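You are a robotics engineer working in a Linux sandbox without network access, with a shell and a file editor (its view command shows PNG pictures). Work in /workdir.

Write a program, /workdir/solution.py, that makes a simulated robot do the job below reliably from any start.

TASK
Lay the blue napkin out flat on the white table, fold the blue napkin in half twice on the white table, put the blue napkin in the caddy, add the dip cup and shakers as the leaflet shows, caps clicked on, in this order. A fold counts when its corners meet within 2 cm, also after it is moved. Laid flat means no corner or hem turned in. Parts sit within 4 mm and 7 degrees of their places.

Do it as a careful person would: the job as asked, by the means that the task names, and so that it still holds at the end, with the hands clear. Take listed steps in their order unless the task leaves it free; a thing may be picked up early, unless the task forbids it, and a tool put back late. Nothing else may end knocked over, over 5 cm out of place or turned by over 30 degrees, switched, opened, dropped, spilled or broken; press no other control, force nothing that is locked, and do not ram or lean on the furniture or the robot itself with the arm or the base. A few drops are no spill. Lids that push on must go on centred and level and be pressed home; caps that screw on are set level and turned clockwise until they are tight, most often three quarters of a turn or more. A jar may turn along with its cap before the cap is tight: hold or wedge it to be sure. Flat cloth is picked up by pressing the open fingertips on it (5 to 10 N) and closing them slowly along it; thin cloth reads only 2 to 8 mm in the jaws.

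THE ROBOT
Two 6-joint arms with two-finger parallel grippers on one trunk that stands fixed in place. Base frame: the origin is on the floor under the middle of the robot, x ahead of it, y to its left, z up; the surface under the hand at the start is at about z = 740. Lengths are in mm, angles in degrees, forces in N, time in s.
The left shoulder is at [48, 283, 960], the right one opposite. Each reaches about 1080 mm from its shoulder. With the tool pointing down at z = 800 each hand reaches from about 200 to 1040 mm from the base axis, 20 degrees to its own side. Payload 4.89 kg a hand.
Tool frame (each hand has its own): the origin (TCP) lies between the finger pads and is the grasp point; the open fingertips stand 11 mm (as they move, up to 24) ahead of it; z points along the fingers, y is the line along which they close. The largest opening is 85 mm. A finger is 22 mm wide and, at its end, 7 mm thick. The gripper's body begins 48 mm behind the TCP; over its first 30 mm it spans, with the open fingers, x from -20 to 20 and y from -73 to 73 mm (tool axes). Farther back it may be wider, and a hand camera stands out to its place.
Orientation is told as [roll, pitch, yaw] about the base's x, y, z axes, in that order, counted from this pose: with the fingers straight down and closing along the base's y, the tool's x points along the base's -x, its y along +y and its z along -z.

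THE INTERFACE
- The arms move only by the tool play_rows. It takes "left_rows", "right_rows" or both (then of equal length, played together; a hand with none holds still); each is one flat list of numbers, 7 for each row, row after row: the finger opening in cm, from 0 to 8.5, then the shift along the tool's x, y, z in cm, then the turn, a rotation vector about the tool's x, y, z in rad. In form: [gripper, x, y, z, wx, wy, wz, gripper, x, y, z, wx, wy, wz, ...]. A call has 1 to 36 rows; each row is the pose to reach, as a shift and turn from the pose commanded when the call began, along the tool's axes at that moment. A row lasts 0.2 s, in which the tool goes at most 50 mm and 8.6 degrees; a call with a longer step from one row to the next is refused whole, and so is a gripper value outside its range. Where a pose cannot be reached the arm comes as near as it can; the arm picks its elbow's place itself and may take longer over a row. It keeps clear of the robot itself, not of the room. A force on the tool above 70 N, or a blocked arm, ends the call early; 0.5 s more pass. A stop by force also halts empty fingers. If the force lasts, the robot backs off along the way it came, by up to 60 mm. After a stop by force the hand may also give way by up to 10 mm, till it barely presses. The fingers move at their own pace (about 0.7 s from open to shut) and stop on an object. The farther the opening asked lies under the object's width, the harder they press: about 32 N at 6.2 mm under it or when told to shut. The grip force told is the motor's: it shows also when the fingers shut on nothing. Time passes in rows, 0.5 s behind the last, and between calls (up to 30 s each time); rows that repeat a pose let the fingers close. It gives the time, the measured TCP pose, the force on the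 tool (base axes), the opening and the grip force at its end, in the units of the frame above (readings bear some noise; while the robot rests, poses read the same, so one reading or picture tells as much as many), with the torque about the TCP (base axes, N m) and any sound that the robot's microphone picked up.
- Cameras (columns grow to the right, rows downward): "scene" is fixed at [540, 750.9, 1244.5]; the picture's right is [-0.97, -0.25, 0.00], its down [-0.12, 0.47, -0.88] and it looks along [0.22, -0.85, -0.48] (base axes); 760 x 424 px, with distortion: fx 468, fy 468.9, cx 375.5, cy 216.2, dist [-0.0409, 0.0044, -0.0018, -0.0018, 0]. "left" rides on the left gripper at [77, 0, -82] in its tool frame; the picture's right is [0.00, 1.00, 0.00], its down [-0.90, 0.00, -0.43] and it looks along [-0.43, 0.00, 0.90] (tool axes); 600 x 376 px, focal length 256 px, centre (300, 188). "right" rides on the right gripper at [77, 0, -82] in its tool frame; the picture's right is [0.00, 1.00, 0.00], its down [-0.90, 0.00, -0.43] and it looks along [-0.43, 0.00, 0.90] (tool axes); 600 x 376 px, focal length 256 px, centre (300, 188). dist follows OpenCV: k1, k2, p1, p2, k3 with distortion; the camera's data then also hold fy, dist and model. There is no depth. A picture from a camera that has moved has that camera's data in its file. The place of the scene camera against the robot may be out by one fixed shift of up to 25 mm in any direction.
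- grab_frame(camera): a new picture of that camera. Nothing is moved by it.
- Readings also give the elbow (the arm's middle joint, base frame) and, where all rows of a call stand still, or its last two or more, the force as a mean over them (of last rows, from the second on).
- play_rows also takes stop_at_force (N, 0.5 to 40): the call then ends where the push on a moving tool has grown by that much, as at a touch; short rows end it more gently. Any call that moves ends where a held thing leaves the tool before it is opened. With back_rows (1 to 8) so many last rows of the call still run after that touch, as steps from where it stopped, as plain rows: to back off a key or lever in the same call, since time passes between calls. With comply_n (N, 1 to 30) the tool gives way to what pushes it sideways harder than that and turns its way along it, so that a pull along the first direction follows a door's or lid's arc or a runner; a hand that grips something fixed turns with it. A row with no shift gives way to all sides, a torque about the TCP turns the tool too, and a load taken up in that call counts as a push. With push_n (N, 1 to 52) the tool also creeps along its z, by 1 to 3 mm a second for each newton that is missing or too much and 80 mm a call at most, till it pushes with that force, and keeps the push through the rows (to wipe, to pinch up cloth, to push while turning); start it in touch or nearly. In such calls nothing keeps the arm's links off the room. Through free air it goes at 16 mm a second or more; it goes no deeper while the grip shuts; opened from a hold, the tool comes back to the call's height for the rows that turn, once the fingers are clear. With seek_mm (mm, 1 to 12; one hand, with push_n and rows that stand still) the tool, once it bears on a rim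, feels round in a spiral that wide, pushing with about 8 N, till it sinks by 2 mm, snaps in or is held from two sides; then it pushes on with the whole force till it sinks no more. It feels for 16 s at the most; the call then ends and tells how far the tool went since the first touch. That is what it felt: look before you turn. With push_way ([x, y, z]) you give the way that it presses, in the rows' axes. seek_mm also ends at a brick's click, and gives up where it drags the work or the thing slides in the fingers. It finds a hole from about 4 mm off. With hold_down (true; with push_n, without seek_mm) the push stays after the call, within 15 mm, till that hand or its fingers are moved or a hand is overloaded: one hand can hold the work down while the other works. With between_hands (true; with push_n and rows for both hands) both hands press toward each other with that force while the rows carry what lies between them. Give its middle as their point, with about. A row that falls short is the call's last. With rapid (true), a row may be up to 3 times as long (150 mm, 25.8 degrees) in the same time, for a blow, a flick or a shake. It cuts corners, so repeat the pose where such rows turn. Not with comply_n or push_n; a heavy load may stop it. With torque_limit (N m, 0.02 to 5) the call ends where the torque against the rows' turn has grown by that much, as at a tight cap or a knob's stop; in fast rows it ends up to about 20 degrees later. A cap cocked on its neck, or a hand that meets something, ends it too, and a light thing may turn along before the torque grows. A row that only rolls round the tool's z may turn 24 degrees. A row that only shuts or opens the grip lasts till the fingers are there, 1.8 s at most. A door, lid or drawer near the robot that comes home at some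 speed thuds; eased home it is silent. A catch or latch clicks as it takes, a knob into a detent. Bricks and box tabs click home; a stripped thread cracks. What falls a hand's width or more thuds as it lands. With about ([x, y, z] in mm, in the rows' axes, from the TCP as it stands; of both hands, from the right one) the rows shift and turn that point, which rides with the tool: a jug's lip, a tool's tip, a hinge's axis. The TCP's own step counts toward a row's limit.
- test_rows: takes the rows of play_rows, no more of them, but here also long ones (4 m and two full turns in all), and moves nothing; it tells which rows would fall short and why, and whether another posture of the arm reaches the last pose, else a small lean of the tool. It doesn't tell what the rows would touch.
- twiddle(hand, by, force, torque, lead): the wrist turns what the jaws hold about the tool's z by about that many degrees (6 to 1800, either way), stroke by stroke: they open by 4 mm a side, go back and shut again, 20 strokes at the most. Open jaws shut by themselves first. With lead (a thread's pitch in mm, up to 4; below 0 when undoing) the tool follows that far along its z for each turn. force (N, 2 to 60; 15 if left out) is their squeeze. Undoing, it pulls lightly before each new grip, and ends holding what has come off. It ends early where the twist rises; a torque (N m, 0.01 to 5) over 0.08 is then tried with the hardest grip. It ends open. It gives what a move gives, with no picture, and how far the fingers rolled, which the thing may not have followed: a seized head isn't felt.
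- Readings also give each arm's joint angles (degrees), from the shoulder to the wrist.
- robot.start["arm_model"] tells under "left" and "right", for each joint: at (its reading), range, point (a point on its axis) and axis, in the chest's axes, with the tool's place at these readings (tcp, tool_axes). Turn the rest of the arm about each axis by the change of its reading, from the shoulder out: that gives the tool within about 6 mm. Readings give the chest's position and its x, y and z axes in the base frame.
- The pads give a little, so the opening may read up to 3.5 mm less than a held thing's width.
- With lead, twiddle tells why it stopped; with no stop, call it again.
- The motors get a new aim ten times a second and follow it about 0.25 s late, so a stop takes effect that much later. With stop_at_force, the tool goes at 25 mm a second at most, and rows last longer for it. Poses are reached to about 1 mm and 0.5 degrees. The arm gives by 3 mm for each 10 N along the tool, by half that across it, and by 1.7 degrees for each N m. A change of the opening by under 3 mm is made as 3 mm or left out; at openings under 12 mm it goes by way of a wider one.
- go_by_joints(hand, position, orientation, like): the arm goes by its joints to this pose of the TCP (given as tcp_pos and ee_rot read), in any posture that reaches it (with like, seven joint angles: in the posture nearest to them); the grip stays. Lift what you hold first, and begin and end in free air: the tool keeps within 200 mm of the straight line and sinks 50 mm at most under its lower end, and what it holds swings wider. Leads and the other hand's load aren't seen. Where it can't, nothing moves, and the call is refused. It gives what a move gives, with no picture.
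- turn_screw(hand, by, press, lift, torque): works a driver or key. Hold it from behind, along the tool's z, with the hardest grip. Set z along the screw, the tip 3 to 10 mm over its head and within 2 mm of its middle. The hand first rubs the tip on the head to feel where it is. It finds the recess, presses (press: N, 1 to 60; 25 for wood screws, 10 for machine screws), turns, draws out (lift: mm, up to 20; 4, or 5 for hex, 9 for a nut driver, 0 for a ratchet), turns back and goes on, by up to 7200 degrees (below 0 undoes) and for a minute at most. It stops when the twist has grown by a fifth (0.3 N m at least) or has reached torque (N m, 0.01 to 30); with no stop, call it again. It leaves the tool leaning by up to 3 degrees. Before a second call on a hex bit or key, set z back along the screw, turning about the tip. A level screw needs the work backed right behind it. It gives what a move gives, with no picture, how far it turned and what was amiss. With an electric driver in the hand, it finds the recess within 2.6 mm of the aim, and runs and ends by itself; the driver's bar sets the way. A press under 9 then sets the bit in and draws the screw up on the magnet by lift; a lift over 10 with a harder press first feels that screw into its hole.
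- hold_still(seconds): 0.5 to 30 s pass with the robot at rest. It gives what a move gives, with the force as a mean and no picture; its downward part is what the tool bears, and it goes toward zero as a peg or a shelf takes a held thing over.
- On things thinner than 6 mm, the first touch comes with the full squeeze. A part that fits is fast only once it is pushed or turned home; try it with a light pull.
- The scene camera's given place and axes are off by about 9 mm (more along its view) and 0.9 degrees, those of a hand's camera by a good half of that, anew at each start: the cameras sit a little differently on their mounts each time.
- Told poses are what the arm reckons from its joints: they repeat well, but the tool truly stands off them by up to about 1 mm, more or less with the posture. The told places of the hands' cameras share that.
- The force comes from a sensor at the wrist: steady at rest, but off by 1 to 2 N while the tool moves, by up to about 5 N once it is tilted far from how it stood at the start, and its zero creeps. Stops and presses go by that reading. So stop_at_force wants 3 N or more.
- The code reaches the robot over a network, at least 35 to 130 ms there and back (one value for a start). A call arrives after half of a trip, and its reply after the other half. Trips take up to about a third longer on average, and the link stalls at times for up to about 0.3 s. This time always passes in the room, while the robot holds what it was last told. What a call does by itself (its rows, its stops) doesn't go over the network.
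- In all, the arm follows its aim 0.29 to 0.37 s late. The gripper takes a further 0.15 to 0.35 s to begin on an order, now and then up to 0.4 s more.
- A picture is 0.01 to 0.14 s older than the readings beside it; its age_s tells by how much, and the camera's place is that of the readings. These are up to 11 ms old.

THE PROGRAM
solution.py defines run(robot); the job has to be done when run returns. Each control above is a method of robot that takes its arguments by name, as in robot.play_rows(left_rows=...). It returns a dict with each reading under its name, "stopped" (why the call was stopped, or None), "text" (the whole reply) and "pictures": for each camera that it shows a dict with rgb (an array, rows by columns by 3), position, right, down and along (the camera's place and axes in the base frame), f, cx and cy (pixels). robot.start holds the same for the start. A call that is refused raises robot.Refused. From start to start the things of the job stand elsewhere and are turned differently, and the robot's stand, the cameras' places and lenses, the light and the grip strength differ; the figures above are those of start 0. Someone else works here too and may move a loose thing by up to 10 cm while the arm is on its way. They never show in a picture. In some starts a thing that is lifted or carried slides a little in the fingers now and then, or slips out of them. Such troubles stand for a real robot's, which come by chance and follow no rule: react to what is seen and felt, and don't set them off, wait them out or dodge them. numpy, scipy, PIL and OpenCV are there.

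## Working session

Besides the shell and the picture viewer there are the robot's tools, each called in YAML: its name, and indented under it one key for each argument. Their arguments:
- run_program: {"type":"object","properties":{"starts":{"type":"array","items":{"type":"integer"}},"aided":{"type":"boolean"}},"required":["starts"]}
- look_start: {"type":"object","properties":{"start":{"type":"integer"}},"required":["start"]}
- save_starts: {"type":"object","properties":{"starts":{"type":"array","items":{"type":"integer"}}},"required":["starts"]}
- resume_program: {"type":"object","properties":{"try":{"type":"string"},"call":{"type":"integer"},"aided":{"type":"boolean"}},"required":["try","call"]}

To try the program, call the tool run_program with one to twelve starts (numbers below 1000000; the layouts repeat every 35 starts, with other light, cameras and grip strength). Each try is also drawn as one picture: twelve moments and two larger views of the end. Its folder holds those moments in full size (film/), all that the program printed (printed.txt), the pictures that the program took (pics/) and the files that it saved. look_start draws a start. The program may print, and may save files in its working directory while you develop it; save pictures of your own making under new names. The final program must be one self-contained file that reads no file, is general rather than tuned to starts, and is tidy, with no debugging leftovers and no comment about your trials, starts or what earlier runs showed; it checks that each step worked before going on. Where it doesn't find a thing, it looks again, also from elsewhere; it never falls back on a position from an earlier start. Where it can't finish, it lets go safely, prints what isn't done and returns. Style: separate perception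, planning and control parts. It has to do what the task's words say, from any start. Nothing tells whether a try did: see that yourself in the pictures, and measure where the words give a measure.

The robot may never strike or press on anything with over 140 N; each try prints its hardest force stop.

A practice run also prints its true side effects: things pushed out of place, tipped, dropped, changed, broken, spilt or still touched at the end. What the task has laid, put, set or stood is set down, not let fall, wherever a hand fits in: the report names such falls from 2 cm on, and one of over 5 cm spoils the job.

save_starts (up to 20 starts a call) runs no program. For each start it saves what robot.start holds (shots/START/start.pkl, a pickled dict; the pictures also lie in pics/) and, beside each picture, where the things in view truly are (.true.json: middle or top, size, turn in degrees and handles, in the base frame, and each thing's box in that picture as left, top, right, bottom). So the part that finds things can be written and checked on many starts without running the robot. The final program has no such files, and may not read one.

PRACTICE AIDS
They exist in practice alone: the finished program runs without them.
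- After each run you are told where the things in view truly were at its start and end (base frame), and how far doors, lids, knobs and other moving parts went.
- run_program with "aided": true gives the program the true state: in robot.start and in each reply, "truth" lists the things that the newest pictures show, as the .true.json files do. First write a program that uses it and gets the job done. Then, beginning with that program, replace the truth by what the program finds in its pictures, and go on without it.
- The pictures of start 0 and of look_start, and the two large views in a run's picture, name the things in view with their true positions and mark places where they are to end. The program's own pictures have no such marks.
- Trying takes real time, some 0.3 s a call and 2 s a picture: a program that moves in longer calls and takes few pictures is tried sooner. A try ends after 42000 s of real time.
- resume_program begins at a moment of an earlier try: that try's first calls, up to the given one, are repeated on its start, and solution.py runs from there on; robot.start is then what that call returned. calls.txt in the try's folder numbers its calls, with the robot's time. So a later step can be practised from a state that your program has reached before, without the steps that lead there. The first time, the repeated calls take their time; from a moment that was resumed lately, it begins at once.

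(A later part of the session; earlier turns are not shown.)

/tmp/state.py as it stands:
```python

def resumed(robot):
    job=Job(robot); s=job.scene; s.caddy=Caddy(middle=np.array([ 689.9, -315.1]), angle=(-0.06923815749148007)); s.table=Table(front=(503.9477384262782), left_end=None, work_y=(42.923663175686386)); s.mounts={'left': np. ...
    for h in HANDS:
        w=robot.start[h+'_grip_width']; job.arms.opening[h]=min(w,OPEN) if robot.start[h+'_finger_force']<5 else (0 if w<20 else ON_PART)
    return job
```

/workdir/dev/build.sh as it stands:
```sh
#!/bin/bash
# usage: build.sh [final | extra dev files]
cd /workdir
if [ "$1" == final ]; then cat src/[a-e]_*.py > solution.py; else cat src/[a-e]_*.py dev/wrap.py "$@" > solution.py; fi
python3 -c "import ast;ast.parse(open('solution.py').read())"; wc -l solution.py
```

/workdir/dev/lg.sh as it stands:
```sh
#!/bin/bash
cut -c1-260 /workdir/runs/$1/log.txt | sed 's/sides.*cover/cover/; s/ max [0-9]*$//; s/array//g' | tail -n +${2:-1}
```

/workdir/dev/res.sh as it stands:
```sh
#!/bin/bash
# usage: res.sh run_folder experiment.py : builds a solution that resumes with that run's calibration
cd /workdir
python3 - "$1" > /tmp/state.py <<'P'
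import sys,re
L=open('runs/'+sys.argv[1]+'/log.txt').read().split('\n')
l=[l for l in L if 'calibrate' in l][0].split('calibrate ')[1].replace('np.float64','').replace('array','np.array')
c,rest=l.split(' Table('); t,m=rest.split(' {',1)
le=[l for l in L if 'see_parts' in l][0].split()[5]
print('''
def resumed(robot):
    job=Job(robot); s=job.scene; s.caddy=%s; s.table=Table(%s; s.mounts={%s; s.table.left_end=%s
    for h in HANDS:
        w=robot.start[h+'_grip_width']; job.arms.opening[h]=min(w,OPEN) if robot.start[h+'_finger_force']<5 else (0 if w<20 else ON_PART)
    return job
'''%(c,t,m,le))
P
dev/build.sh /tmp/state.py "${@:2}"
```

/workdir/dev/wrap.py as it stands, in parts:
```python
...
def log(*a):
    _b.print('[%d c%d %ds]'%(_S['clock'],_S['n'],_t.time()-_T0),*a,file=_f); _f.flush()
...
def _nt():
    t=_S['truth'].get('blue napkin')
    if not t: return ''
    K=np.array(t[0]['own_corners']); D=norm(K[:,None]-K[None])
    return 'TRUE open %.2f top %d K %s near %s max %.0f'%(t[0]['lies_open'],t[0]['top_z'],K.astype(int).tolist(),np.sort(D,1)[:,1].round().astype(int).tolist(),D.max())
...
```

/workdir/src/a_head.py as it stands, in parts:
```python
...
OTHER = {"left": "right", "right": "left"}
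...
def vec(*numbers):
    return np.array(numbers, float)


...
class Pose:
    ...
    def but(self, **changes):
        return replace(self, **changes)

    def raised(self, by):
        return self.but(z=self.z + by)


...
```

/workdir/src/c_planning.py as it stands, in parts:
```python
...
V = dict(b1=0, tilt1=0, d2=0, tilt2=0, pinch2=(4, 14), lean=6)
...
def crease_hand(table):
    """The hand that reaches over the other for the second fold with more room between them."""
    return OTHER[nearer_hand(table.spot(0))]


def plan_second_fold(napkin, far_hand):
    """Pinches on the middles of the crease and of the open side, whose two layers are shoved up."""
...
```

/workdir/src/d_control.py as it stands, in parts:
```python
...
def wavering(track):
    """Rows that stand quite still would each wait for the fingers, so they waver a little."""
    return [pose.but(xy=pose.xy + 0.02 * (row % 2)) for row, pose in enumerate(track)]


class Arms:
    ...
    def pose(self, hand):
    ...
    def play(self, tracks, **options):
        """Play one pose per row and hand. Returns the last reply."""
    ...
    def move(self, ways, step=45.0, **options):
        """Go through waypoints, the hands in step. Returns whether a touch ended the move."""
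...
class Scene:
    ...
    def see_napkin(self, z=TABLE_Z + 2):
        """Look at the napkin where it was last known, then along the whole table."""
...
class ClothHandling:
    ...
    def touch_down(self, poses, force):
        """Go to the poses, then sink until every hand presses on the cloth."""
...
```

run_program:
  starts: [100,101,102,104,108,112,115,116,117,118,120,121]
  aided: true

```text
start 100: the program ran to its end; ended at 1832 s after 801 calls; force stops 0; side effects: none; picture: runs/038_start100/film.png
truly, at the start (base frame, mm): blue napkin middle [856.0, 215.0, 757.0], its own corners [[769.0, 270.0, 741.0], [764.0, 172.0, 749.0], [953.0, 227.0, 741.0], [931.0, 311.0, 741.0]], 23% lying open; white table top [820.0, -55.0, 740.0], turned 0.0 degrees; caddy top [657.0, -365.0, 745.0], turned -90.0 degrees; salt shaker middle [676.0, 42.0, 775.0], turned -88.0 degrees; pepper shaker middle [656.0, 410.0, 775.0], turned -115.0 degrees; dip cup middle [564.0, 221.0, 762.0], turned 8.0 degrees; shaker cap middle [714.0, 309.0, 748.0], turned 143.0 degrees; shaker cap middle [612.0, 140.0, 748.0], turned 12.0 degrees; caddy middle [689.0, -365.0, 754.0], turned -90.0 degrees; caddy leaflet middle [975.0, -102.0, 873.0], turned -82.0 degrees
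truly, at the end (base frame, mm): blue napkin middle [653.0, -369.0, 749.0], its own corners [[568.0, -439.0, 751.0], [647.0, -431.0, 751.0], [570.0, -447.0, 750.0], [588.0, -434.0, 747.0]], 25% lying open; white table top [820.0, -55.0, 740.0], turned 0.0 degrees; caddy top [657.0, -365.0, 745.0], turned -90.0 degrees; salt shaker middle [561.0, 414.0, 775.0], turned -89.0 degrees; pepper shaker middle [656.0, 410.0, 775.0], turned -115.0 degrees; dip cup middle [561.0, 318.0, 762.0], turned 7.0 degrees; shaker cap middle [714.0, 309.0, 748.0], turned 143.0 degrees; shaker cap middle [802.0, 353.0, 748.0], turned 12.0 degrees; caddy middle [689.0, -365.0, 754.0], turned -90.0 degrees; caddy leaflet middle [977.0, -102.0, 873.0], turned -83.0 degrees

start 101: the program ran to its end; ended at 1466 s after 610 calls; force stops 0; side effects: none; picture: runs/038_start101/film.png
truly, at the start (base frame, mm): blue napkin middle [849.0, 117.0, 756.0], its own corners [[755.0, 172.0, 741.0], [761.0, 80.0, 756.0], [922.0, 51.0, 741.0], [872.0, 218.0, 741.0]], 26% lying open; white table top [820.0, -155.0, 740.0], turned 0.0 degrees; caddy top [657.0, -465.0, 745.0], turned -90.0 degrees; salt shaker middle [695.0, 255.0, 775.0], turned -107.0 degrees; pepper shaker middle [687.0, 183.0, 775.0], turned 160.0 degrees; dip cup middle [695.0, -22.0, 762.0], turned -18.0 degrees; shaker cap middle [574.0, 228.0, 748.0], turned 27.0 degrees; shaker cap middle [640.0, 91.0, 748.0], turned -9.0 degrees; caddy middle [689.0, -465.0, 754.0], turned -90.0 degrees
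truly, at the end (base frame, mm): blue napkin middle [620.0, -88.0, 746.0], its own corners [[554.0, -180.0, 751.0], [502.0, -94.0, 750.0], [505.0, -108.0, 741.0], [559.0, -177.0, 741.0]], 29% lying open; white table top [820.0, -155.0, 740.0], turned 0.0 degrees; caddy top [657.0, -465.0, 745.0], turned -90.0 degrees; salt shaker middle [695.0, 255.0, 775.0], turned -107.0 degrees; pepper shaker middle [687.0, 183.0, 775.0], turned 160.0 degrees; dip cup middle [621.0, 326.0, 762.0], turned -21.0 degrees; shaker cap middle [574.0, 228.0, 748.0], turned 27.0 degrees; shaker cap middle [789.0, 253.0, 748.0], turned -8.0 degrees; caddy middle [689.0, -465.0, 754.0], turned -90.0 degrees

start 102: the program ran to its end; ended at 1122 s after 478 calls; force stops 0; side effects: none; picture: runs/038_start102/film.png
truly, at the start (base frame, mm): blue napkin middle [845.0, 236.0, 759.0], its own corners [[761.0, 290.0, 741.0], [733.0, 201.0, 750.0], [912.0, 183.0, 741.0], [893.0, 331.0, 741.0]], 24% lying open; white table top [820.0, -55.0, 740.0], turned 0.0 degrees; caddy top [657.0, -365.0, 745.0], turned -90.0 degrees; salt shaker middle [575.0, 215.0, 775.0], turned -52.0 degrees; pepper shaker middle [559.0, 335.0, 775.0], turned -168.0 degrees; dip cup middle [604.0, 139.0, 762.0], turned 154.0 degrees; shaker cap middle [692.0, 187.0, 748.0], turned -78.0 degrees; shaker cap middle [638.0, 431.0, 748.0], turned -155.0 degrees; caddy middle [689.0, -365.0, 754.0], turned -90.0 degrees; caddy leaflet middle [963.0, -95.0, 873.0], turned -86.0 degrees
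truly, at the end (base frame, mm): blue napkin middle [616.0, -347.0, 758.0], its own corners [[504.0, -250.0, 741.0], [490.0, -319.0, 741.0], [568.0, -448.0, 746.0], [566.0, -431.0, 753.0]], 33% lying open; white table top [820.0, -55.0, 740.0], turned 0.0 degrees; caddy top [657.0, -365.0, 745.0], turned -90.0 degrees; salt shaker middle [659.0, 316.0, 775.0], turned -52.0 degrees; pepper shaker middle [559.0, 335.0, 775.0], turned -168.0 degrees; dip cup middle [839.0, 379.0, 762.0], turned 154.0 degrees; shaker cap middle [743.0, 378.0, 748.0], turned -78.0 degrees; shaker cap middle [638.0, 431.0, 748.0], turned -155.0 degrees; caddy middle [689.0, -365.0, 754.0], turned -90.0 degrees; caddy leaflet middle [963.0, -95.0, 873.0], turned -86.0 degrees

start 104: the program ran to its end; ended at 1733 s after 797 calls; force stops 0; side effects: none; picture: runs/038_start104/film.png
truly, at the start (base frame, mm): blue napkin middle [846.0, 382.0, 759.0], its own corners [[720.0, 398.0, 741.0], [763.0, 318.0, 766.0], [948.0, 364.0, 741.0], [846.0, 492.0, 741.0]], 29% lying open; white table top [820.0, 45.0, 740.0], turned 0.0 degrees; caddy top [657.0, -265.0, 745.0], turned -90.0 degrees; salt shaker middle [564.0, 271.0, 775.0], turned -88.0 degrees; pepper shaker middle [557.0, 454.0, 775.0], turned -64.0 degrees; dip cup middle [651.0, 345.0, 762.0], turned -50.0 degrees; shaker cap middle [693.0, 542.0, 748.0], turned 9.0 degrees; shaker cap middle [747.0, 413.0, 748.0], turned -114.0 degrees; caddy middle [689.0, -265.0, 754.0], turned -90.0 degrees; caddy leaflet middle [983.0, -90.0, 873.0], turned -80.0 degrees
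truly, at the end (base frame, mm): blue napkin middle [611.0, -270.0, 759.0], its own corners [[478.0, -342.0, 723.0], [565.0, -200.0, 749.0], [571.0, -211.0, 753.0], [482.0, -278.0, 762.0]], 30% lying open; white table top [820.0, 45.0, 740.0], turned 0.0 degrees; caddy top [657.0, -265.0, 745.0], turned -90.0 degrees; salt shaker middle [597.0, 549.0, 775.0], turned -112.0 degrees; pepper shaker middle [557.0, 454.0, 775.0], turned -64.0 degrees; dip cup middle [644.0, 417.0, 762.0], turned -50.0 degrees; shaker cap middle [693.0, 542.0, 748.0], turned 9.0 degrees; shaker cap middle [738.0, 424.0, 748.0], turned -123.0 degrees; caddy middle [689.0, -265.0, 754.0], turned -90.0 degrees; caddy leaflet middle [984.0, -90.0, 873.0], turned -80.0 degrees

start 108: the program ran to its end; ended at 1521 s after 662 calls; force stops 0; side effects: none; picture: runs/038_start108/film.png
truly, at the start (base frame, mm): blue napkin middle [796.0, 136.0, 757.0], its own corners [[706.0, 178.0, 741.0], [705.0, 79.0, 752.0], [851.0, 62.0, 741.0], [832.0, 231.0, 741.0]], 25% lying open; white table top [820.0, -105.0, 740.0], turned 0.0 degrees; caddy top [657.0, -415.0, 745.0], turned -90.0 degrees; salt shaker middle [846.0, 278.0, 775.0], turned 5.0 degrees; pepper shaker middle [553.0, 413.0, 775.0], turned 178.0 degrees; dip cup middle [670.0, 398.0, 762.0], turned -56.0 degrees; shaker cap middle [578.0, 220.0, 748.0], turned -108.0 degrees; shaker cap middle [607.0, 93.0, 748.0], turned 56.0 degrees
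truly, at the end (base frame, mm): blue napkin middle [637.0, -33.0, 746.0], its own corners [[513.0, -42.0, 746.0], [571.0, -134.0, 741.0], [562.0, -116.0, 753.0], [537.0, -49.0, 746.0]], 29% lying open; white table top [820.0, -105.0, 740.0], turned 0.0 degrees; caddy top [657.0, -415.0, 745.0], turned -90.0 degrees; salt shaker middle [846.0, 278.0, 775.0], turned 5.0 degrees; pepper shaker middle [553.0, 413.0, 775.0], turned 178.0 degrees; dip cup middle [670.0, 398.0, 762.0], turned -56.0 degrees; shaker cap middle [578.0, 269.0, 748.0], turned -108.0 degrees; shaker cap middle [673.0, 269.0, 748.0], turned 56.0 degrees; caddy middle [689.0, -415.0, 754.0], turned -90.0 degrees

start 112: the program ran to its end; ended at 1467 s after 630 calls; force stops 0; side effects: none; picture: runs/038_start112/film.png
truly, at the start (base frame, mm): blue napkin middle [855.0, 162.0, 758.0], its own corners [[762.0, 220.0, 741.0], [758.0, 122.0, 744.0], [927.0, 119.0, 744.0], [933.0, 250.0, 741.0]], 22% lying open; white table top [820.0, -105.0, 740.0], turned 0.0 degrees; caddy top [657.0, -415.0, 745.0], turned -90.0 degrees; salt shaker middle [744.0, 384.0, 775.0], turned -15.0 degrees; pepper shaker middle [643.0, 82.0, 775.0], turned -155.0 degrees; dip cup middle [581.0, 405.0, 762.0], turned -1.0 degrees; shaker cap middle [618.0, -35.0, 748.0], turned -106.0 degrees; shaker cap middle [759.0, 447.0, 748.0], turned 0.0 degrees; caddy middle [689.0, -415.0, 754.0], turned -90.0 degrees
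truly, at the end (base frame, mm): blue napkin middle [619.0, -402.0, 755.0], its own corners [[562.0, -476.0, 746.0], [571.0, -482.0, 757.0], [503.0, -319.0, 741.0], [509.0, -315.0, 741.0]], 28% lying open; white table top [820.0, -105.0, 740.0], turned 0.0 degrees; caddy top [657.0, -415.0, 745.0], turned -90.0 degrees; salt shaker middle [744.0, 384.0, 775.0], turned -15.0 degrees; pepper shaker middle [644.0, 267.0, 775.0], turned -155.0 degrees; dip cup middle [581.0, 405.0, 762.0], turned -1.0 degrees; shaker cap middle [549.0, 268.0, 748.0], turned -105.0 degrees; shaker cap middle [759.0, 447.0, 748.0], turned 0.0 degrees; caddy middle [689.0, -415.0, 754.0], turned -90.0 degrees; caddy leaflet middle [1003.0, -124.0, 873.0], turned -93.0 degrees

start 115: the program ran to its end; ended at 1149 s after 493 calls; force stops 0; side effects: none; picture: runs/038_start115/film.png
truly, at the start (base frame, mm): blue napkin middle [797.0, 195.0, 756.0], its own corners [[691.0, 247.0, 741.0], [696.0, 144.0, 741.0], [863.0, 151.0, 741.0], [845.0, 300.0, 741.0]], 23% lying open; white table top [820.0, -55.0, 740.0], turned 0.0 degrees; caddy top [657.0, -365.0, 745.0], turned -90.0 degrees; salt shaker middle [709.0, 419.0, 775.0], turned -170.0 degrees; pepper shaker middle [616.0, 208.0, 775.0], turned -40.0 degrees; dip cup middle [658.0, 280.0, 762.0], turned -16.0 degrees; shaker cap middle [629.0, 452.0, 748.0], turned 171.0 degrees; shaker cap middle [557.0, 324.0, 748.0], turned 167.0 degrees; caddy middle [689.0, -365.0, 754.0], turned -90.0 degrees
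truly, at the end (base frame, mm): blue napkin middle [608.0, -344.0, 756.0], its own corners [[584.0, -448.0, 750.0], [568.0, -423.0, 746.0], [544.0, -167.0, 757.0], [479.0, -424.0, 725.0]], 39% lying open; white table top [820.0, -55.0, 740.0], turned 0.0 degrees; caddy top [657.0, -365.0, 745.0], turned -90.0 degrees; salt shaker middle [709.0, 419.0, 775.0], turned -170.0 degrees; pepper shaker middle [752.0, 329.0, 775.0], turned -40.0 degrees; dip cup middle [656.0, 316.0, 762.0], turned -17.0 degrees; shaker cap middle [629.0, 452.0, 748.0], turned 171.0 degrees; shaker cap middle [557.0, 324.0, 748.0], turned 167.0 degrees; caddy middle [689.0, -365.0, 754.0], turned -90.0 degrees; caddy leaflet middle [1006.0, -158.0, 873.0], turned -89.0 degrees

start 116: the program ran to its end; ended at 1626 s after 713 calls; force stops 0; side effects: none; picture: runs/038_start116/film.png
truly, at the start (base frame, mm): blue napkin middle [859.0, 220.0, 756.0], its own corners [[752.0, 279.0, 741.0], [776.0, 166.0, 741.0], [929.0, 152.0, 741.0], [915.0, 324.0, 742.0]], 25% lying open; white table top [820.0, -55.0, 740.0], turned 0.0 degrees; caddy top [657.0, -365.0, 745.0], turned -90.0 degrees; salt shaker middle [714.0, 103.0, 775.0], turned 162.0 degrees; pepper shaker middle [724.0, 339.0, 775.0], turned -174.0 degrees; dip cup middle [580.0, 348.0, 762.0], turned -99.0 degrees; shaker cap middle [634.0, 436.0, 748.0], turned 76.0 degrees; shaker cap middle [664.0, 228.0, 748.0], turned 31.0 degrees; caddy middle [689.0, -365.0, 754.0], turned -90.0 degrees
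truly, at the end (base frame, mm): blue napkin middle [684.0, -14.0, 742.0], its own corners [[844.0, 148.0, 748.0], [847.0, -163.0, 747.0], [518.0, -174.0, 745.0], [526.0, 131.0, 741.0]], 90% lying open; white table top [820.0, -55.0, 740.0], turned 0.0 degrees; caddy top [657.0, -365.0, 745.0], turned -90.0 degrees; salt shaker middle [768.0, 437.0, 775.0], turned 158.0 degrees; pepper shaker middle [724.0, 339.0, 775.0], turned -174.0 degrees; dip cup middle [580.0, 348.0, 762.0], turned -99.0 degrees; shaker cap middle [634.0, 436.0, 748.0], turned 76.0 degrees; shaker cap middle [824.0, 354.0, 748.0], turned 31.0 degrees; caddy middle [689.0, -365.0, 754.0], turned -90.0 degrees

start 117: the program ran to its end; ended at 595 s after 271 calls; force stops 1, the hardest at 217 N; side effects: taster napkin is still touched; picture: runs/038_start117/film.png
truly, at the start (base frame, mm): blue napkin middle [830.0, 210.0, 758.0], its own corners [[736.0, 257.0, 741.0], [730.0, 156.0, 755.0], [926.0, 158.0, 741.0], [888.0, 310.0, 741.0]], 26% lying open; white table top [820.0, -55.0, 740.0], turned 0.0 degrees; caddy top [657.0, -365.0, 745.0], turned -90.0 degrees; salt shaker middle [794.0, 356.0, 775.0], turned 93.0 degrees; pepper shaker middle [671.0, 239.0, 775.0], turned -53.0 degrees; dip cup middle [621.0, 85.0, 762.0], turned -42.0 degrees; shaker cap middle [596.0, 250.0, 748.0], turned -22.0 degrees; shaker cap middle [568.0, 457.0, 748.0], turned 17.0 degrees; caddy middle [689.0, -365.0, 754.0], turned -90.0 degrees
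truly, at the end (base frame, mm): blue napkin middle [439.0, -429.0, 899.0], its own corners [[472.0, -452.0, 759.0], [389.0, -455.0, 1001.0], [385.0, -450.0, 991.0], [463.0, -463.0, 755.0]], 9% lying open; white table top [820.0, -55.0, 740.0], turned 0.0 degrees; caddy top [657.0, -365.0, 745.0], turned -90.0 degrees; salt shaker middle [794.0, 356.0, 775.0], turned 93.0 degrees; pepper shaker middle [694.0, 342.0, 775.0], turned -58.0 degrees; dip cup middle [670.0, 450.0, 762.0], turned -43.0 degrees; shaker cap middle [598.0, 318.0, 748.0], turned -22.0 degrees; shaker cap middle [568.0, 457.0, 748.0], turned 17.0 degrees; caddy middle [689.0, -365.0, 754.0], turned -90.0 degrees

start 118: the program ran to its end; ended at 1477 s after 626 calls; force stops 0; side effects: none; picture: runs/038_start118/film.png
truly, at the start (base frame, mm): blue napkin middle [885.0, 180.0, 757.0], its own corners [[794.0, 221.0, 741.0], [781.0, 131.0, 741.0], [1001.0, 177.0, 741.0], [981.0, 273.0, 741.0]], 24% lying open; white table top [820.0, -105.0, 740.0], turned 0.0 degrees; caddy top [657.0, -415.0, 745.0], turned -90.0 degrees; salt shaker middle [721.0, 399.0, 775.0], turned -64.0 degrees; pepper shaker middle [915.0, 354.0, 775.0], turned -24.0 degrees; dip cup middle [777.0, 311.0, 762.0], turned -147.0 degrees; shaker cap middle [558.0, 268.0, 748.0], turned 41.0 degrees; shaker cap middle [604.0, 119.0, 748.0], turned -138.0 degrees; caddy middle [689.0, -415.0, 754.0], turned -90.0 degrees; caddy leaflet middle [1005.0, -179.0, 873.0], turned -94.0 degrees
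truly, at the end (base frame, mm): blue napkin middle [654.0, -404.0, 749.0], its own corners [[571.0, -482.0, 756.0], [562.0, -460.0, 746.0], [559.0, -466.0, 747.0], [562.0, -469.0, 747.0]], 26% lying open; white table top [820.0, -105.0, 740.0], turned 0.0 degrees; caddy top [657.0, -415.0, 745.0], turned -90.0 degrees; salt shaker middle [721.0, 399.0, 775.0], turned -64.0 degrees; pepper shaker middle [915.0, 354.0, 775.0], turned -24.0 degrees; dip cup middle [777.0, 311.0, 762.0], turned -147.0 degrees; shaker cap middle [558.0, 268.0, 748.0], turned 41.0 degrees; shaker cap middle [656.0, 268.0, 748.0], turned -138.0 degrees; caddy middle [689.0, -415.0, 754.0], turned -90.0 degrees; caddy leaflet middle [1005.0, -179.0, 873.0], turned -94.0 degrees

start 120: the program ran to its end; ended at 1618 s after 722 calls; force stops 0; side effects: none; picture: runs/038_start120/film.png
truly, at the start (base frame, mm): blue napkin middle [830.0, 260.0, 758.0], its own corners [[736.0, 307.0, 741.0], [730.0, 206.0, 755.0], [926.0, 208.0, 741.0], [888.0, 360.0, 741.0]], 26% lying open; white table top [820.0, -5.0, 740.0], turned 0.0 degrees; caddy top [657.0, -315.0, 745.0], turned -90.0 degrees; salt shaker middle [729.0, 132.0, 775.0], turned 12.0 degrees; pepper shaker middle [610.0, 223.0, 775.0], turned -84.0 degrees; dip cup middle [633.0, 431.0, 762.0], turned 11.0 degrees; shaker cap middle [911.0, 399.0, 748.0], turned -161.0 degrees; shaker cap middle [640.0, 321.0, 748.0], turned -174.0 degrees; caddy middle [689.0, -315.0, 754.0], turned -90.0 degrees; caddy leaflet middle [1039.0, -66.0, 873.0], turned -89.0 degrees
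truly, at the end (base frame, mm): blue napkin middle [622.0, 20.0, 745.0], its own corners [[554.0, 119.0, 747.0], [501.0, -3.0, 747.0], [506.0, 46.0, 741.0], [577.0, 117.0, 742.0]], 32% lying open; white table top [820.0, -5.0, 740.0], turned 0.0 degrees; caddy top [657.0, -315.0, 745.0], turned -90.0 degrees; salt shaker middle [826.0, 439.0, 775.0], turned 10.0 degrees; pepper shaker middle [730.0, 404.0, 775.0], turned -83.0 degrees; dip cup middle [633.0, 431.0, 762.0], turned 11.0 degrees; shaker cap middle [911.0, 399.0, 748.0], turned -161.0 degrees; shaker cap middle [549.0, 368.0, 748.0], turned -175.0 degrees; caddy middle [689.0, -315.0, 754.0], turned -90.0 degrees

start 121: the program ran to its end; ended at 1465 s after 613 calls; force stops 0; side effects: none; picture: runs/038_start121/film.png
truly, at the start (base frame, mm): blue napkin middle [798.0, 276.0, 760.0], its own corners [[702.0, 318.0, 741.0], [736.0, 210.0, 742.0], [832.0, 316.0, 781.0], [831.0, 375.0, 741.0]], 21% lying open; white table top [820.0, -5.0, 740.0], turned 0.0 degrees; caddy top [657.0, -315.0, 745.0], turned -90.0 degrees; salt shaker middle [629.0, 223.0, 775.0], turned -9.0 degrees; pepper shaker middle [655.0, 430.0, 775.0], turned -70.0 degrees; dip cup middle [880.0, 410.0, 762.0], turned 117.0 degrees; shaker cap middle [656.0, 329.0, 748.0], turned 29.0 degrees; shaker cap middle [727.0, 389.0, 748.0], turned 155.0 degrees; caddy middle [689.0, -315.0, 754.0], turned -90.0 degrees; caddy leaflet middle [955.0, -138.0, 873.0], turned -91.0 degrees
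truly, at the end (base frame, mm): blue napkin middle [615.0, -321.0, 759.0], its own corners [[471.0, -391.0, 738.0], [569.0, -249.0, 755.0], [574.0, -259.0, 746.0], [501.0, -398.0, 746.0]], 30% lying open; white table top [820.0, -5.0, 740.0], turned 0.0 degrees; caddy top [657.0, -315.0, 745.0], turned -90.0 degrees; salt shaker middle [563.0, 463.0, 775.0], turned -9.0 degrees; pepper shaker middle [655.0, 430.0, 775.0], turned -70.0 degrees; dip cup middle [880.0, 410.0, 762.0], turned 117.0 degrees; shaker cap middle [574.0, 367.0, 748.0], turned 29.0 degrees; shaker cap middle [727.0, 389.0, 748.0], turned 155.0 degrees; caddy middle [689.0, -315.0, 754.0], turned -90.0 degrees; caddy leaflet middle [955.0, -138.0, 873.0], turned -91.0 degrees
```

```bash
cd /workdir; dev/lg.sh 038_start117 | tail -32 | cut -c1-230; python3 dev/cyc.py 038 | cut -c1-200
```

```text
[319 c153 698s] wipe ('left', ([564.4, 108.5]), ([548.4, 108.5]), 0) ('right', ([ 564.4, -114.1]), ([ 548.4, -114.1]), 0)
[327 c158 705s] napkin [676.4  -2.8] size [330. 332.] ang 0 cover 0.953 TRUE open 0.95 top 755 K [[510, -169, 741], [513, 157, 741], [838, 160, 755], [836, -166, 753]] near [326, 325, 325, 326]
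[331 c159 709s]    marks far [ 9  9  9 10  9  6] near [2 2 1 1 1 2] left [1 1 1 1] right [3 1 3 1] corners [6 2 4 5]
[345 c164 749s] wipe ('left', ([803.1,  35.9]), ([805.1,  35.9]), -90)
[355 c169 757s] napkin [672.9  -2.4] size [324.  336.3] ang 1 cover 0.945 TRUE open 0.94 top 755 K [[510, -169, 741], [512, 156, 741], [831, 159, 755], [835, -161, 753]] near [325, 319, 319, 320]
[359 c170 760s]    marks far [10 10 11  6 13  8] near [3 4 4 6 6 6] left [2 0 0 2] right [ 1 -2  1  1] corners [7 7 5 8]
[379 c176 823s] wipe ('right', ([800.4, -38.4]), ([802.4, -38.3]), 91) ('left', ([535.9, 134.4]), ([534.5, 135.7]), 46)
[388 c181 831s] napkin [668.2   8.6] size [339.9 331.6] ang 0 cover 0.963 TRUE open 0.97 top 755 K [[507, -159, 741], [499, 169, 740], [822, 171, 755], [830, -155, 753]] near [323, 323, 323, 323]
[393 c182 834s]    marks far [10  7  1  3  6  5] near [3 2 1 3 3 2] left [1 2 3 1] right [1 1 4 2] corners [5 2 5 4]
[412 c188 900s] wipe ('right', ([ 801.1, -138.9]), ([ 803.1, -138.9]), 90) ('left', ([791.6, 124.5]), ([793.6, 124.6]), -89)
[422 c193 908s] napkin [671.7   8.1] size [336.8 330.9] ang 0 cover 0.967 TRUE open 0.97 top 754 K [[508, -157, 741], [502, 169, 741], [831, 170, 754], [839, -155, 750]] near [326, 326, 325, 325]
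[426 c194 912s]    marks far [3 3 2 2 1 1] near [2 2 2 2 1 1] left [2 2 2 3] right [2 2 4 3] corners [2 1 5 4]
[439 c200 958s] pinch ('left', ([669. , 158.8]), -88, 2.0) ('right', ([ 677.4, -142.6]), 92, 2.0)
[450 c204 1008s] fold_first
[460 c209 1017s] napkin [658.1 -18.9] size [169.6 335.5] ang 10 cover 0.483 TRUE open 0.51 top 750 K [[604, -197, 742], [551, 130, 742], [549, 129, 741], [609, -199, 741]] near [5, 2, 2, 5]
[480 c215 1106s] pinch ('left', ([726.1,  -8.1]), -171, 2.4) ('right', ([588.4, -30.1]), 9, 2.4)
[492 c219 1217s] fold_second
[502 c224 1226s] napkin [630.4  -0.9] size [166. 168.] ang 0 cover 0.237 TRUE open 0.25 top 755 K [[558, -83, 741], [552, -84, 743], [550, -85, 742], [551, -75, 741]] near [6, 2, 2, 9]
[509 c227 1231s] see_caddy [ 688.5 -365.2] 0.08
[520 c232 1276s] pinch ('right', ([696.3,  -1.3]), 90, 4.4)
[536 c241 1357s] napkin [ 653.4 -368.4] size [169.5 169.1] ang -1 cover 0.247 TRUE open 0.26 top 764 K [[572, -443, 746], [578, -448, 762], [571, -447, 752], [573, -443, 747]] near [1, 12, 7, 1]
[540 c245 1360s] napkin [ 651.9 -368.6] size [166.5 173.1] ang -1 cover 0.246 TRUE open 0.26 top 764 K [[572, -443, 746], [578, -448, 762], [571, -447, 752], [573, -443, 747]] near [1, 12, 7, 1]
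[553 c251 1385s]    note: play_rows stopped in row 5 (right hand): the force on the tool passed its limit at 217 N (the readings are from after the stop); the commanded pose is now the measured one
[558 c253 1430s] pinch ('right', ([ 610.9, -409.2]), 0, 8.0)
[567 c256 1499s] heap_in_middle
[571 c260 1527s] napkin [992.9  52.4] size [ 99. 229.] ang 0 cover 0.175 TRUE open 0.11 top 998 K [[821, -73, 741], [815, -30, 958], [813, -25, 947], [781, -69, 741]] near [40, 12, 12, 40]
[575 c261 1557s] >> CYCLE the napkin lies out of the hands' reach
[575 c261 1557s] recover
[590 c270 1655s] napkin [991.9  61.4] size [101. 207.] ang 0 cover 0.147 TRUE open 0.11 top 1000 K [[809, -68, 743], [815, -30, 959], [813, -25, 949], [801, -70, 741]] near [8, 11, 11, 8]
[595 c271 1677s] >> CYCLE the napkin lies out of the hands' reach
[595 c271 1677s] recover
[595 c271 1677s] END TRUE open 0.09 top 1036 K [[467, -450, 758], [389, -455, 1001], [385, -450, 991], [458, -461, 755]] near [15, 12, 12, 15]
38_100.0 0 0 0 25 [4,14] 6 11 t344 F1<19>(-13,-14)(  4,-13) 165x345 |F2<32>(  3, 10)( 10, 12)(-18, -4) 177x177 |T<19>(-17, -8)(-16,-10)(-16, -2) 168x170 
38_100.1 0 0 0 0 [8,20] 6 11 t322 F1<15>(  7, -6)( 12, -9) 167x342 |F2<216> 
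38_100.2 0 0 0 0 [4,14] 6 11 t704 F1< 7>( -0, -3)(  3, -3) 168x339 |F2<11>(  7, -2)(  2, -6)( -1, -0) 165x172 |T<79> 
38_101.0 0 0 0 25 [8,20] 6 7 t464 F1<11>( -0,  1)( 10, -5) 167x342 |F2<122> stopped in row 1 (right hand): the held thing left the tool;
38_101.1 0 25 0 25 [8,20] 6 11 t335 F1<10>(  6,  1)( -2, -7) 169x335 |F2<96> 
38_101.2 0 0 0 25 [8,20] 6 7 t244 F1<12>(  4,  4)(  0, -7) 168x338 |F2<101> 
38_102.0 0 25 0 0 [8,20] 6 7 t161 F1< 6>(  4, -0)(  1, -6) 171x340 |F2<13>(  5, -3)(  4, -6)( -6,  2) 166x170 |T< 6>( -1,  1)(  1,  3)( -3,  5) 169x169 
38_102.1 0 25 0 0 [0,16] 6 7 t193 F1<15>( -4,-12)( 10,-11) 166x346 |F2<41>( 13, 12)( 28,-12)(-13, -9) 173x177 |T<265> 
38_102.2 0 25 0 0 [8,20] 6 11 t250 F1<12>(  6,  9)(  0,  3) 168x341 |F2<83> |T<208> 
38_104.0 0 25 0 25 [4,14] 6 11 t531 F1< 9>( -4,  4)(  3,  3) 167x338 |F2<107> |T<200> 
38_104.1 0 25 0 0 [8,20] 6 7 t236 F1< 3>(  0, -2)(  3,  1) 167x338 |F2<20>( 19,  2)(  9,  0)(  3, -3) 165x168 |T<22>(-16,-14)( -8, -5)( -7, -7) 168x172 
38_104.2 0 0 0 25 [4,14] 6 11 t361 F1<11>(  7,  8)(  5,  6) 166x339 |F2<98> |T<169> 
38_108.0 0 25 0 25 [8,20] 6 7 t145 F1<10>(  3, -0)(  2,-10) 168x340 |F2<92> |T<218> 
38_108.1 0 25 0 25 [4,14] 6 11 t683 F1<18>(  0,  4)(-10,-11) 170x335 |F2<28>( -8, 14)(-24,  3)(-24,  5) 169x170 |T<25>(-13,  9)(-15, 15)(-16, 13) 169x169 
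38_108.2 0 0 0 0 [8,20] 6 7 t247 F1<18>( -3,  8)( 17, -4) 170x337 |F2<109> 
38_112.0 0 0 0 0 [8,20] 6 7 t188 F1< 9>(  5,  2)( -0, -9) 167x344 |F2<101> |T<201> 
38_112.1 0 25 0 0 [0,16] 6 7 t292 F1<24>(-20,  1)( 17,  8) 167x336 |F2<239> 
38_112.2 0 0 0 0 [8,20] 6 7 t525 F1<19>(  2, -2)( -0,-16) 166x341 |F2<84> |T<179> 
38_115.0 0 25 0 25 [4,14] 6 11 t225 F1<13>(  4, -4)(  7,-11) 169x338 |F2<109> 
38_115.1 0 0 0 25 [0,16] 6 7 t199 F1<10>(  5, -0)( -0, -9) 167x339 |F2<10>(  5,  1)( -1, -3)( -5,  3) 166x167 |T<218> 
38_115.2 0 25 0 0 [0,16] 6 11 t283 F1<10>(  2,  5)(  2, -1) 168x336 |F2<106> |T<284> 
38_116.0 0 0 0 25 [0,16] 6 11 t348 F1< 9>( -4, -1)(  4, -4) 166x338 |F2<100> 
38_116.1 0 0 0 0 [0,16] 6 7 t261 F1< 8>(  3, -1)( -4, -6) 165x336 |F2<14>(  8,  4)( -4, -1)( -5,  8) 167x168 |T<14>( -2,  4)( -5,  8)( -6,  9) 169x168 
38_116.2 0 25 0 25 [8,20] 6 7 10 tries were not enough for the napkin folded in the caddy
38_117.0 0 25 0 25 [4,14] 6 11 t272 F1< 5>(  5,  3)( -2,  1) 169x335 |F2<11>(  6, -1)( -1, -9)( -2,  1) 166x168 |T<18>( -6, -5)( -5, -5)( -7, -1) 169x169 
38_117.1 0 25 0 25 [8,20] 6 11 the napkin lies out of the hands' reach
38_117.2 0 25 0 25 [8,20] 6 11 the napkin lies out of the hands' reach
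38_118.0 0 25 0 25 [8,20] 6 7 t296 F1<17>( -3,-11)(  7,-16) 168x344 |F2<82> |T<230> 
38_118.1 0 25 0 0 [0,16] 6 7 t194 F1<15>(  1,  9)(  3, -6) 170x336 |F2<17>( 12,  5)( -4,  1)( -4, -0) 164x167 |T<31>(-20,-12)(-26,-16)(-25,-17) 173x174 
38_118.2 0 0 0 0 [8,20] 6 11 t523 F1< 9>(  3,  7)(  0,  5) 169x338 |F2<18>( 16,  2)(  2, -2)(  3, -1) 163x167 |T<26>( -9,-22)(-12,-16)( -9,-13) 174x179 
38_120.0 0 25 0 0 [0,16] 6 7 t461 F1<14>( -3,  2)(  2, -4) 168x335 |F2<12>( 11, -1)(  6, -1)(  0,  1) 166x165 |T< 7>(  2, -5)(  1,  0)( -1, -1) 169x167 
38_120.1 0 25 0 0 [4,14] 6 7 t344 F1< 5>(  2, -2)(  3, -4) 168x336 |F2<93> |T<161> 
38_120.2 0 25 0 25 [0,16] 6 11 t376 F1<15>(  2, -4)( -5,-14) 168x335 |F2<142> 
38_121.0 0 0 0 0 [8,20] 6 7 t252 F1<16>(  4, -6)(  7,-11) 168x342 |F2<123> |T<182> 
38_121.1 0 25 0 0 [4,14] 6 7 t364 F1< 7>( -4,  5)( -2,  1) 168x338 |F2<79> 
38_121.2 0 25 0 25 [0,16] 6 7 t385 F1<16>( 16, -2)(  2, -3) 166x338 |F2<63> |T<173> 
```

View /workdir/runs/038_start117/film.png

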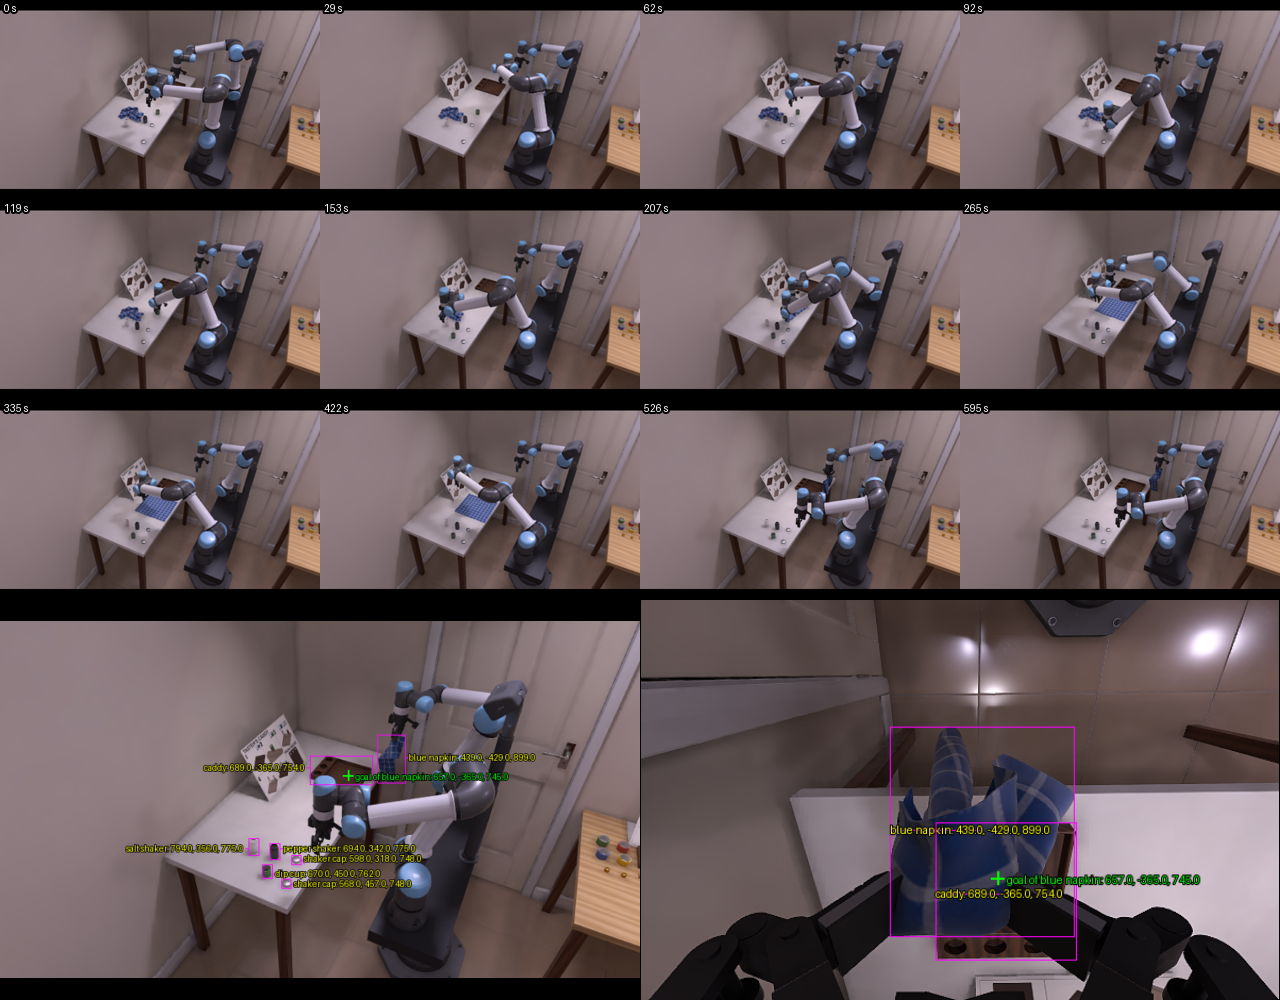

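```bash
cd /workdir && for s in 108 112 121; do grep -A2 -m1 "fold_first" runs/038_start$s/log.txt | cut -c1-120; done; cat > dev/j2.py <<'E'
def shot(job,name,cams):
    for c in cams:
        p=job.arms.robot.grab_frame(camera=c)['pictures'][c]; cv2.imwrite('x_%s_%s.jpg'%(name,c),p['rgb'][:,:,::-1])
    log(name,_nt())
def trial(job,name,start,slide,force,lean=6,w=40):
    s=job.scene; c=job.cloth; arms=job.arms
    n=s.see_napkin(744); far=crease_hand(s.table); near=OTHER[far]
    V.update(pinch2=(start,slide),lean=lean,w2=w); P=plan_second_fold(n,far)
    c.touch_down({h:p.pose for h,p in P.items()},force); shot(job,name+'a',[near])
    def run(stages):
        here={h:arms.pose(h) for h in P}
        arms.play({h:wavering([here[h].but(xy=here[h].xy+a*vec(*P[h].slide),opening=o*P[h].pose.opening) for a,o in stages]) for h in P},push_n=force)
    run([(a,1) for a in (.2,.4,.6,.8,1,1,1)]); shot(job,name+'b',[near])
    run([(0,1-x) for x in np.minimum(np.arange(1,9)/6,1)]); shot(job,name+'c',[near])
    arms.move({h:[arms.pose(h).raised(20)] for h in P}); shot(job,name+'d',[near])
    arms.move({h:[arms.pose(h).raised(-19)] for h in P})
    run([(0,x) for x in np.minimum(np.arange(1,9)/6,1)]); run([(-a,1) for a in (.25,.5,.75,1,1)])
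    arms.move({h:[arms.pose(h).raised(80)] for h in P})
def custom(robot):
    job=resumed(robot)
    trial(job,'1',-14,28,7); trial(job,'2',-6,22,7); trial(job,'3',8,20,7)
    job.scene.see_napkin(744)
E
dev/res.sh 038_start108 dev/j2.py
```

```text
[296 c143 701s] fold_first
[306 c148 710s] napkin [658.4 -67. ] size [168.2 340.4] ang 10 sides [164.6 331.5 152.9 328.5] cover 0.479 TRUE open 0.5
[335 c154 869s] pinch ('left', array([719.2, -57.2]), -171, 2.9) ('right', array([588.7, -78.9]), 9, 1.6)
[354 c157 902s] fold_first
[364 c162 911s] napkin [664.5 -71.4] size [167.5 344.2] ang 11 sides [162.4 338.3 160.3 321.6] cover 0.486 TRUE open 0.5
[394 c169 1083s] pinch ('left', array([731.6, -58.6]), -171, 2.3) ('right', array([595. , -81.5]), 9, 1.6)
[409 c190 898s] fold_first
[419 c195 907s] napkin [664.   55.1] size [168.2 342.6] ang -11 sides [151.4 338.7 155.9 341. ] cover 0.485 TRUE open 0.
[450 c202 1029s] pinch ('right', array([730.2,  41.5]), 169, 2.3) ('left', array([595.8,  68.5]), -11, 1.6)
1808 solution.py
```

resume_program:
  try: "038_start108"
  call: 148
  aided: true

```text
start 108: the program ran to its end; ended at 427 s after 56 calls; force stops 1, the hardest at 70 N; side effects: taster napkin is still touched; picture: runs/039_start108/film.png
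truly, at the start (base frame, mm): blue napkin middle [796.0, 136.0, 757.0], its own corners [[706.0, 178.0, 741.0], [705.0, 79.0, 752.0], [851.0, 62.0, 741.0], [832.0, 231.0, 741.0]], 25% lying open; white table top [820.0, -105.0, 740.0], turned 0.0 degrees; caddy top [657.0, -415.0, 745.0], turned -90.0 degrees; salt shaker middle [846.0, 278.0, 775.0], turned 5.0 degrees; pepper shaker middle [553.0, 413.0, 775.0], turned 178.0 degrees; dip cup middle [670.0, 398.0, 762.0], turned -56.0 degrees; shaker cap middle [578.0, 220.0, 748.0], turned -108.0 degrees; shaker cap middle [607.0, 93.0, 748.0], turned 56.0 degrees
truly, at the end (base frame, mm): blue napkin middle [668.0, -63.0, 743.0], its own corners [[566.0, 72.0, 741.0], [571.0, 68.0, 742.0], [619.0, -220.0, 741.0], [629.0, -230.0, 743.0]], 43% lying open; white table top [820.0, -105.0, 740.0], turned 0.0 degrees; salt shaker middle [846.0, 278.0, 775.0], turned 5.0 degrees; pepper shaker middle [553.0, 413.0, 775.0], turned 178.0 degrees; dip cup middle [670.0, 398.0, 762.0], turned -56.0 degrees; shaker cap middle [578.0, 269.0, 748.0], turned -108.0 degrees; shaker cap middle [673.0, 269.0, 748.0], turned 56.0 degrees; caddy leaflet middle [964.0, -237.0, 873.0], turned -84.0 degrees; caddy middle [689.0, -415.0, 754.0], turned -90.0 degrees
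EXC
```

```bash
cd /workdir && r=$(ls -d runs/039*); cut -c1-200 $r/log.txt | sed 's/sides.*cover/cover/'; cat dev/mont.py; python3 dev/mont.py dev/a.jpg 4 0.62 $r/x_*.jpg
```

```text
[310 c4 565s] napkin [658.2 -67. ] size [168.3 340.1] ang 10 cover 0.480 TRUE open 0.50 top 755 K [[554, 91, 741], [554, 81, 741], [605, -243, 741], [608, -242, 741]] n
[323 c9 585s] 1a TRUE open 0.50 top 753 K [[554, 91, 741], [554, 81, 741], [605, -243, 741], [608, -242, 741]] near [10, 10, 3, 3] max 338
[325 c11 600s] 1b TRUE open 0.46 top 763 K [[556, 83, 741], [558, 74, 741], [604, -232, 741], [607, -231, 741]] near [9, 9, 3, 3] max 319
[337 c13 677s] 1c TRUE open 0.43 top 767 K [[563, 73, 741], [565, 64, 741], [612, -225, 741], [616, -228, 741]] near [9, 9, 5, 5] max 306
[339 c15 685s] 1d TRUE open 0.43 top 778 K [[565, 74, 741], [569, 62, 742], [612, -225, 741], [617, -229, 742]] near [13, 13, 6, 6] max 307
[357 c24 732s] napkin [660.4 -70.9] size [170.3 328.3] ang 10 cover 0.472 TRUE open 0.49 top 753 K [[551, 78, 741], [554, 71, 742], [608, -241, 742], [613, -244, 743]] 
[371 c29 745s] 2a TRUE open 0.49 top 754 K [[551, 78, 741], [554, 71, 742], [608, -240, 742], [613, -244, 743]] near [8, 8, 6, 6] max 328
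[373 c31 754s] 2b TRUE open 0.46 top 764 K [[552, 74, 741], [556, 68, 742], [608, -235, 741], [613, -239, 742]] near [7, 7, 6, 6] max 319
[382 c33 805s] 2c TRUE open 0.43 top 767 K [[557, 63, 741], [562, 60, 742], [609, -218, 741], [618, -229, 743]] near [6, 6, 14, 14] max 298
[383 c35 815s] 2d TRUE open 0.42 top 781 K [[557, 63, 741], [562, 59, 742], [611, -217, 741], [619, -227, 743]] near [6, 6, 13, 13] max 297
[400 c44 847s] napkin [665.6 -69.3] size [174.6 335.4] ang 10 cover 0.469 TRUE open 0.49 top 754 K [[560, 85, 741], [564, 81, 742], [613, -236, 741], [623, -245, 744]] 
[414 c49 859s] 3a TRUE open 0.49 top 754 K [[559, 85, 741], [564, 81, 742], [613, -236, 741], [623, -245, 744]] near [6, 6, 14, 14] max 336
[416 c51 865s] 3b TRUE open 0.46 top 763 K [[559, 82, 741], [564, 78, 742], [613, -231, 741], [622, -241, 743]] near [6, 6, 14, 14] max 329
[424 c53 914s] 3c TRUE open 0.44 top 767 K [[568, 75, 741], [573, 71, 742], [618, -221, 741], [626, -231, 743]] near [6, 6, 13, 13] max 311
[425 c55 923s] 3d TRUE open 0.43 top 779 K [[568, 75, 741], [573, 70, 742], [619, -220, 741], [629, -230, 743]] near [7, 7, 14, 14] max 311
[427 c56 929s]    note: play_rows stopped in row 1 (right hand): the force on the tool passed its limit at 70 N (the readings are from after the stop); the commanded pose is now the measured one
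[427 c56 929s] Traceback (most recent call last):
  File "solution.py", line 1776, in run
    try: (globals().get('custom') or _run)(_R(robot))
         ~~~~~~~~~~~~~~~~~~~~~~~~~~~~~~~~~^^^^^^^^^^^
  File "solution.py", line 1807, in custom
    trial(job,'1',-14,28,7); trial(job,'2',-6,22,7); trial(job,'3',8,20,7)
                                                     ~~~~~^^^^^^^^^^^^^^^^
  File "solution.py", line 1802, in trial
    arms.move({h:[arms.pose(h).raised(-19)] for h in P})
    ~~~~~~~~~^^^^^^^^^^^^^^^^^^^^^^^^^^^^^^^^^^^^^^^^^^^
  File "solution.py", line 1041, in move
    raise Setback(stopped)
<run_path>.Setback: stopped in row 1 (right hand): the force on the tool passed its limit at 70 N (the readings are from after the stop); the commanded pose is now the measured one

[427 c56 929s] END TRUE open 0.43 top 771 K [[566, 72, 741], [571, 68, 742], [619, -220, 741], [629, -230, 743]] near [6, 6, 14, 14] max 309
import sys,cv2,numpy as np
# usage: mont.py out cols scale files...
out,cols,sc=sys.argv[1],int(sys.argv[2]),float(sys.argv[3])
ims=[]
for f in sys.argv[4:]:
    im=cv2.imread(f)
    if im is None: continue
    im=cv2.resize(im,None,fx=sc,fy=sc,interpolation=cv2.INTER_CUBIC if sc>1 else cv2.INTER_AREA)
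    cv2.putText(im,f.split('/')[-1][:-4],(4,14),0,0.45,(0,255,0),1); ims.append(im)
H=max(i.shape[0] for i in ims);W=max(i.shape[1] for i in ims)
rows=(len(ims)+cols-1)//cols
M=np.zeros((H*rows,W*cols,3),np.uint8)
for k,i in enumerate(ims): M[k//cols*H:k//cols*H+i.shape[0],k%cols*W:k%cols*W+i.shape[1]]=i
cv2.imwrite(out,M,[1,90] if out.endswith('jpg') else [])
```

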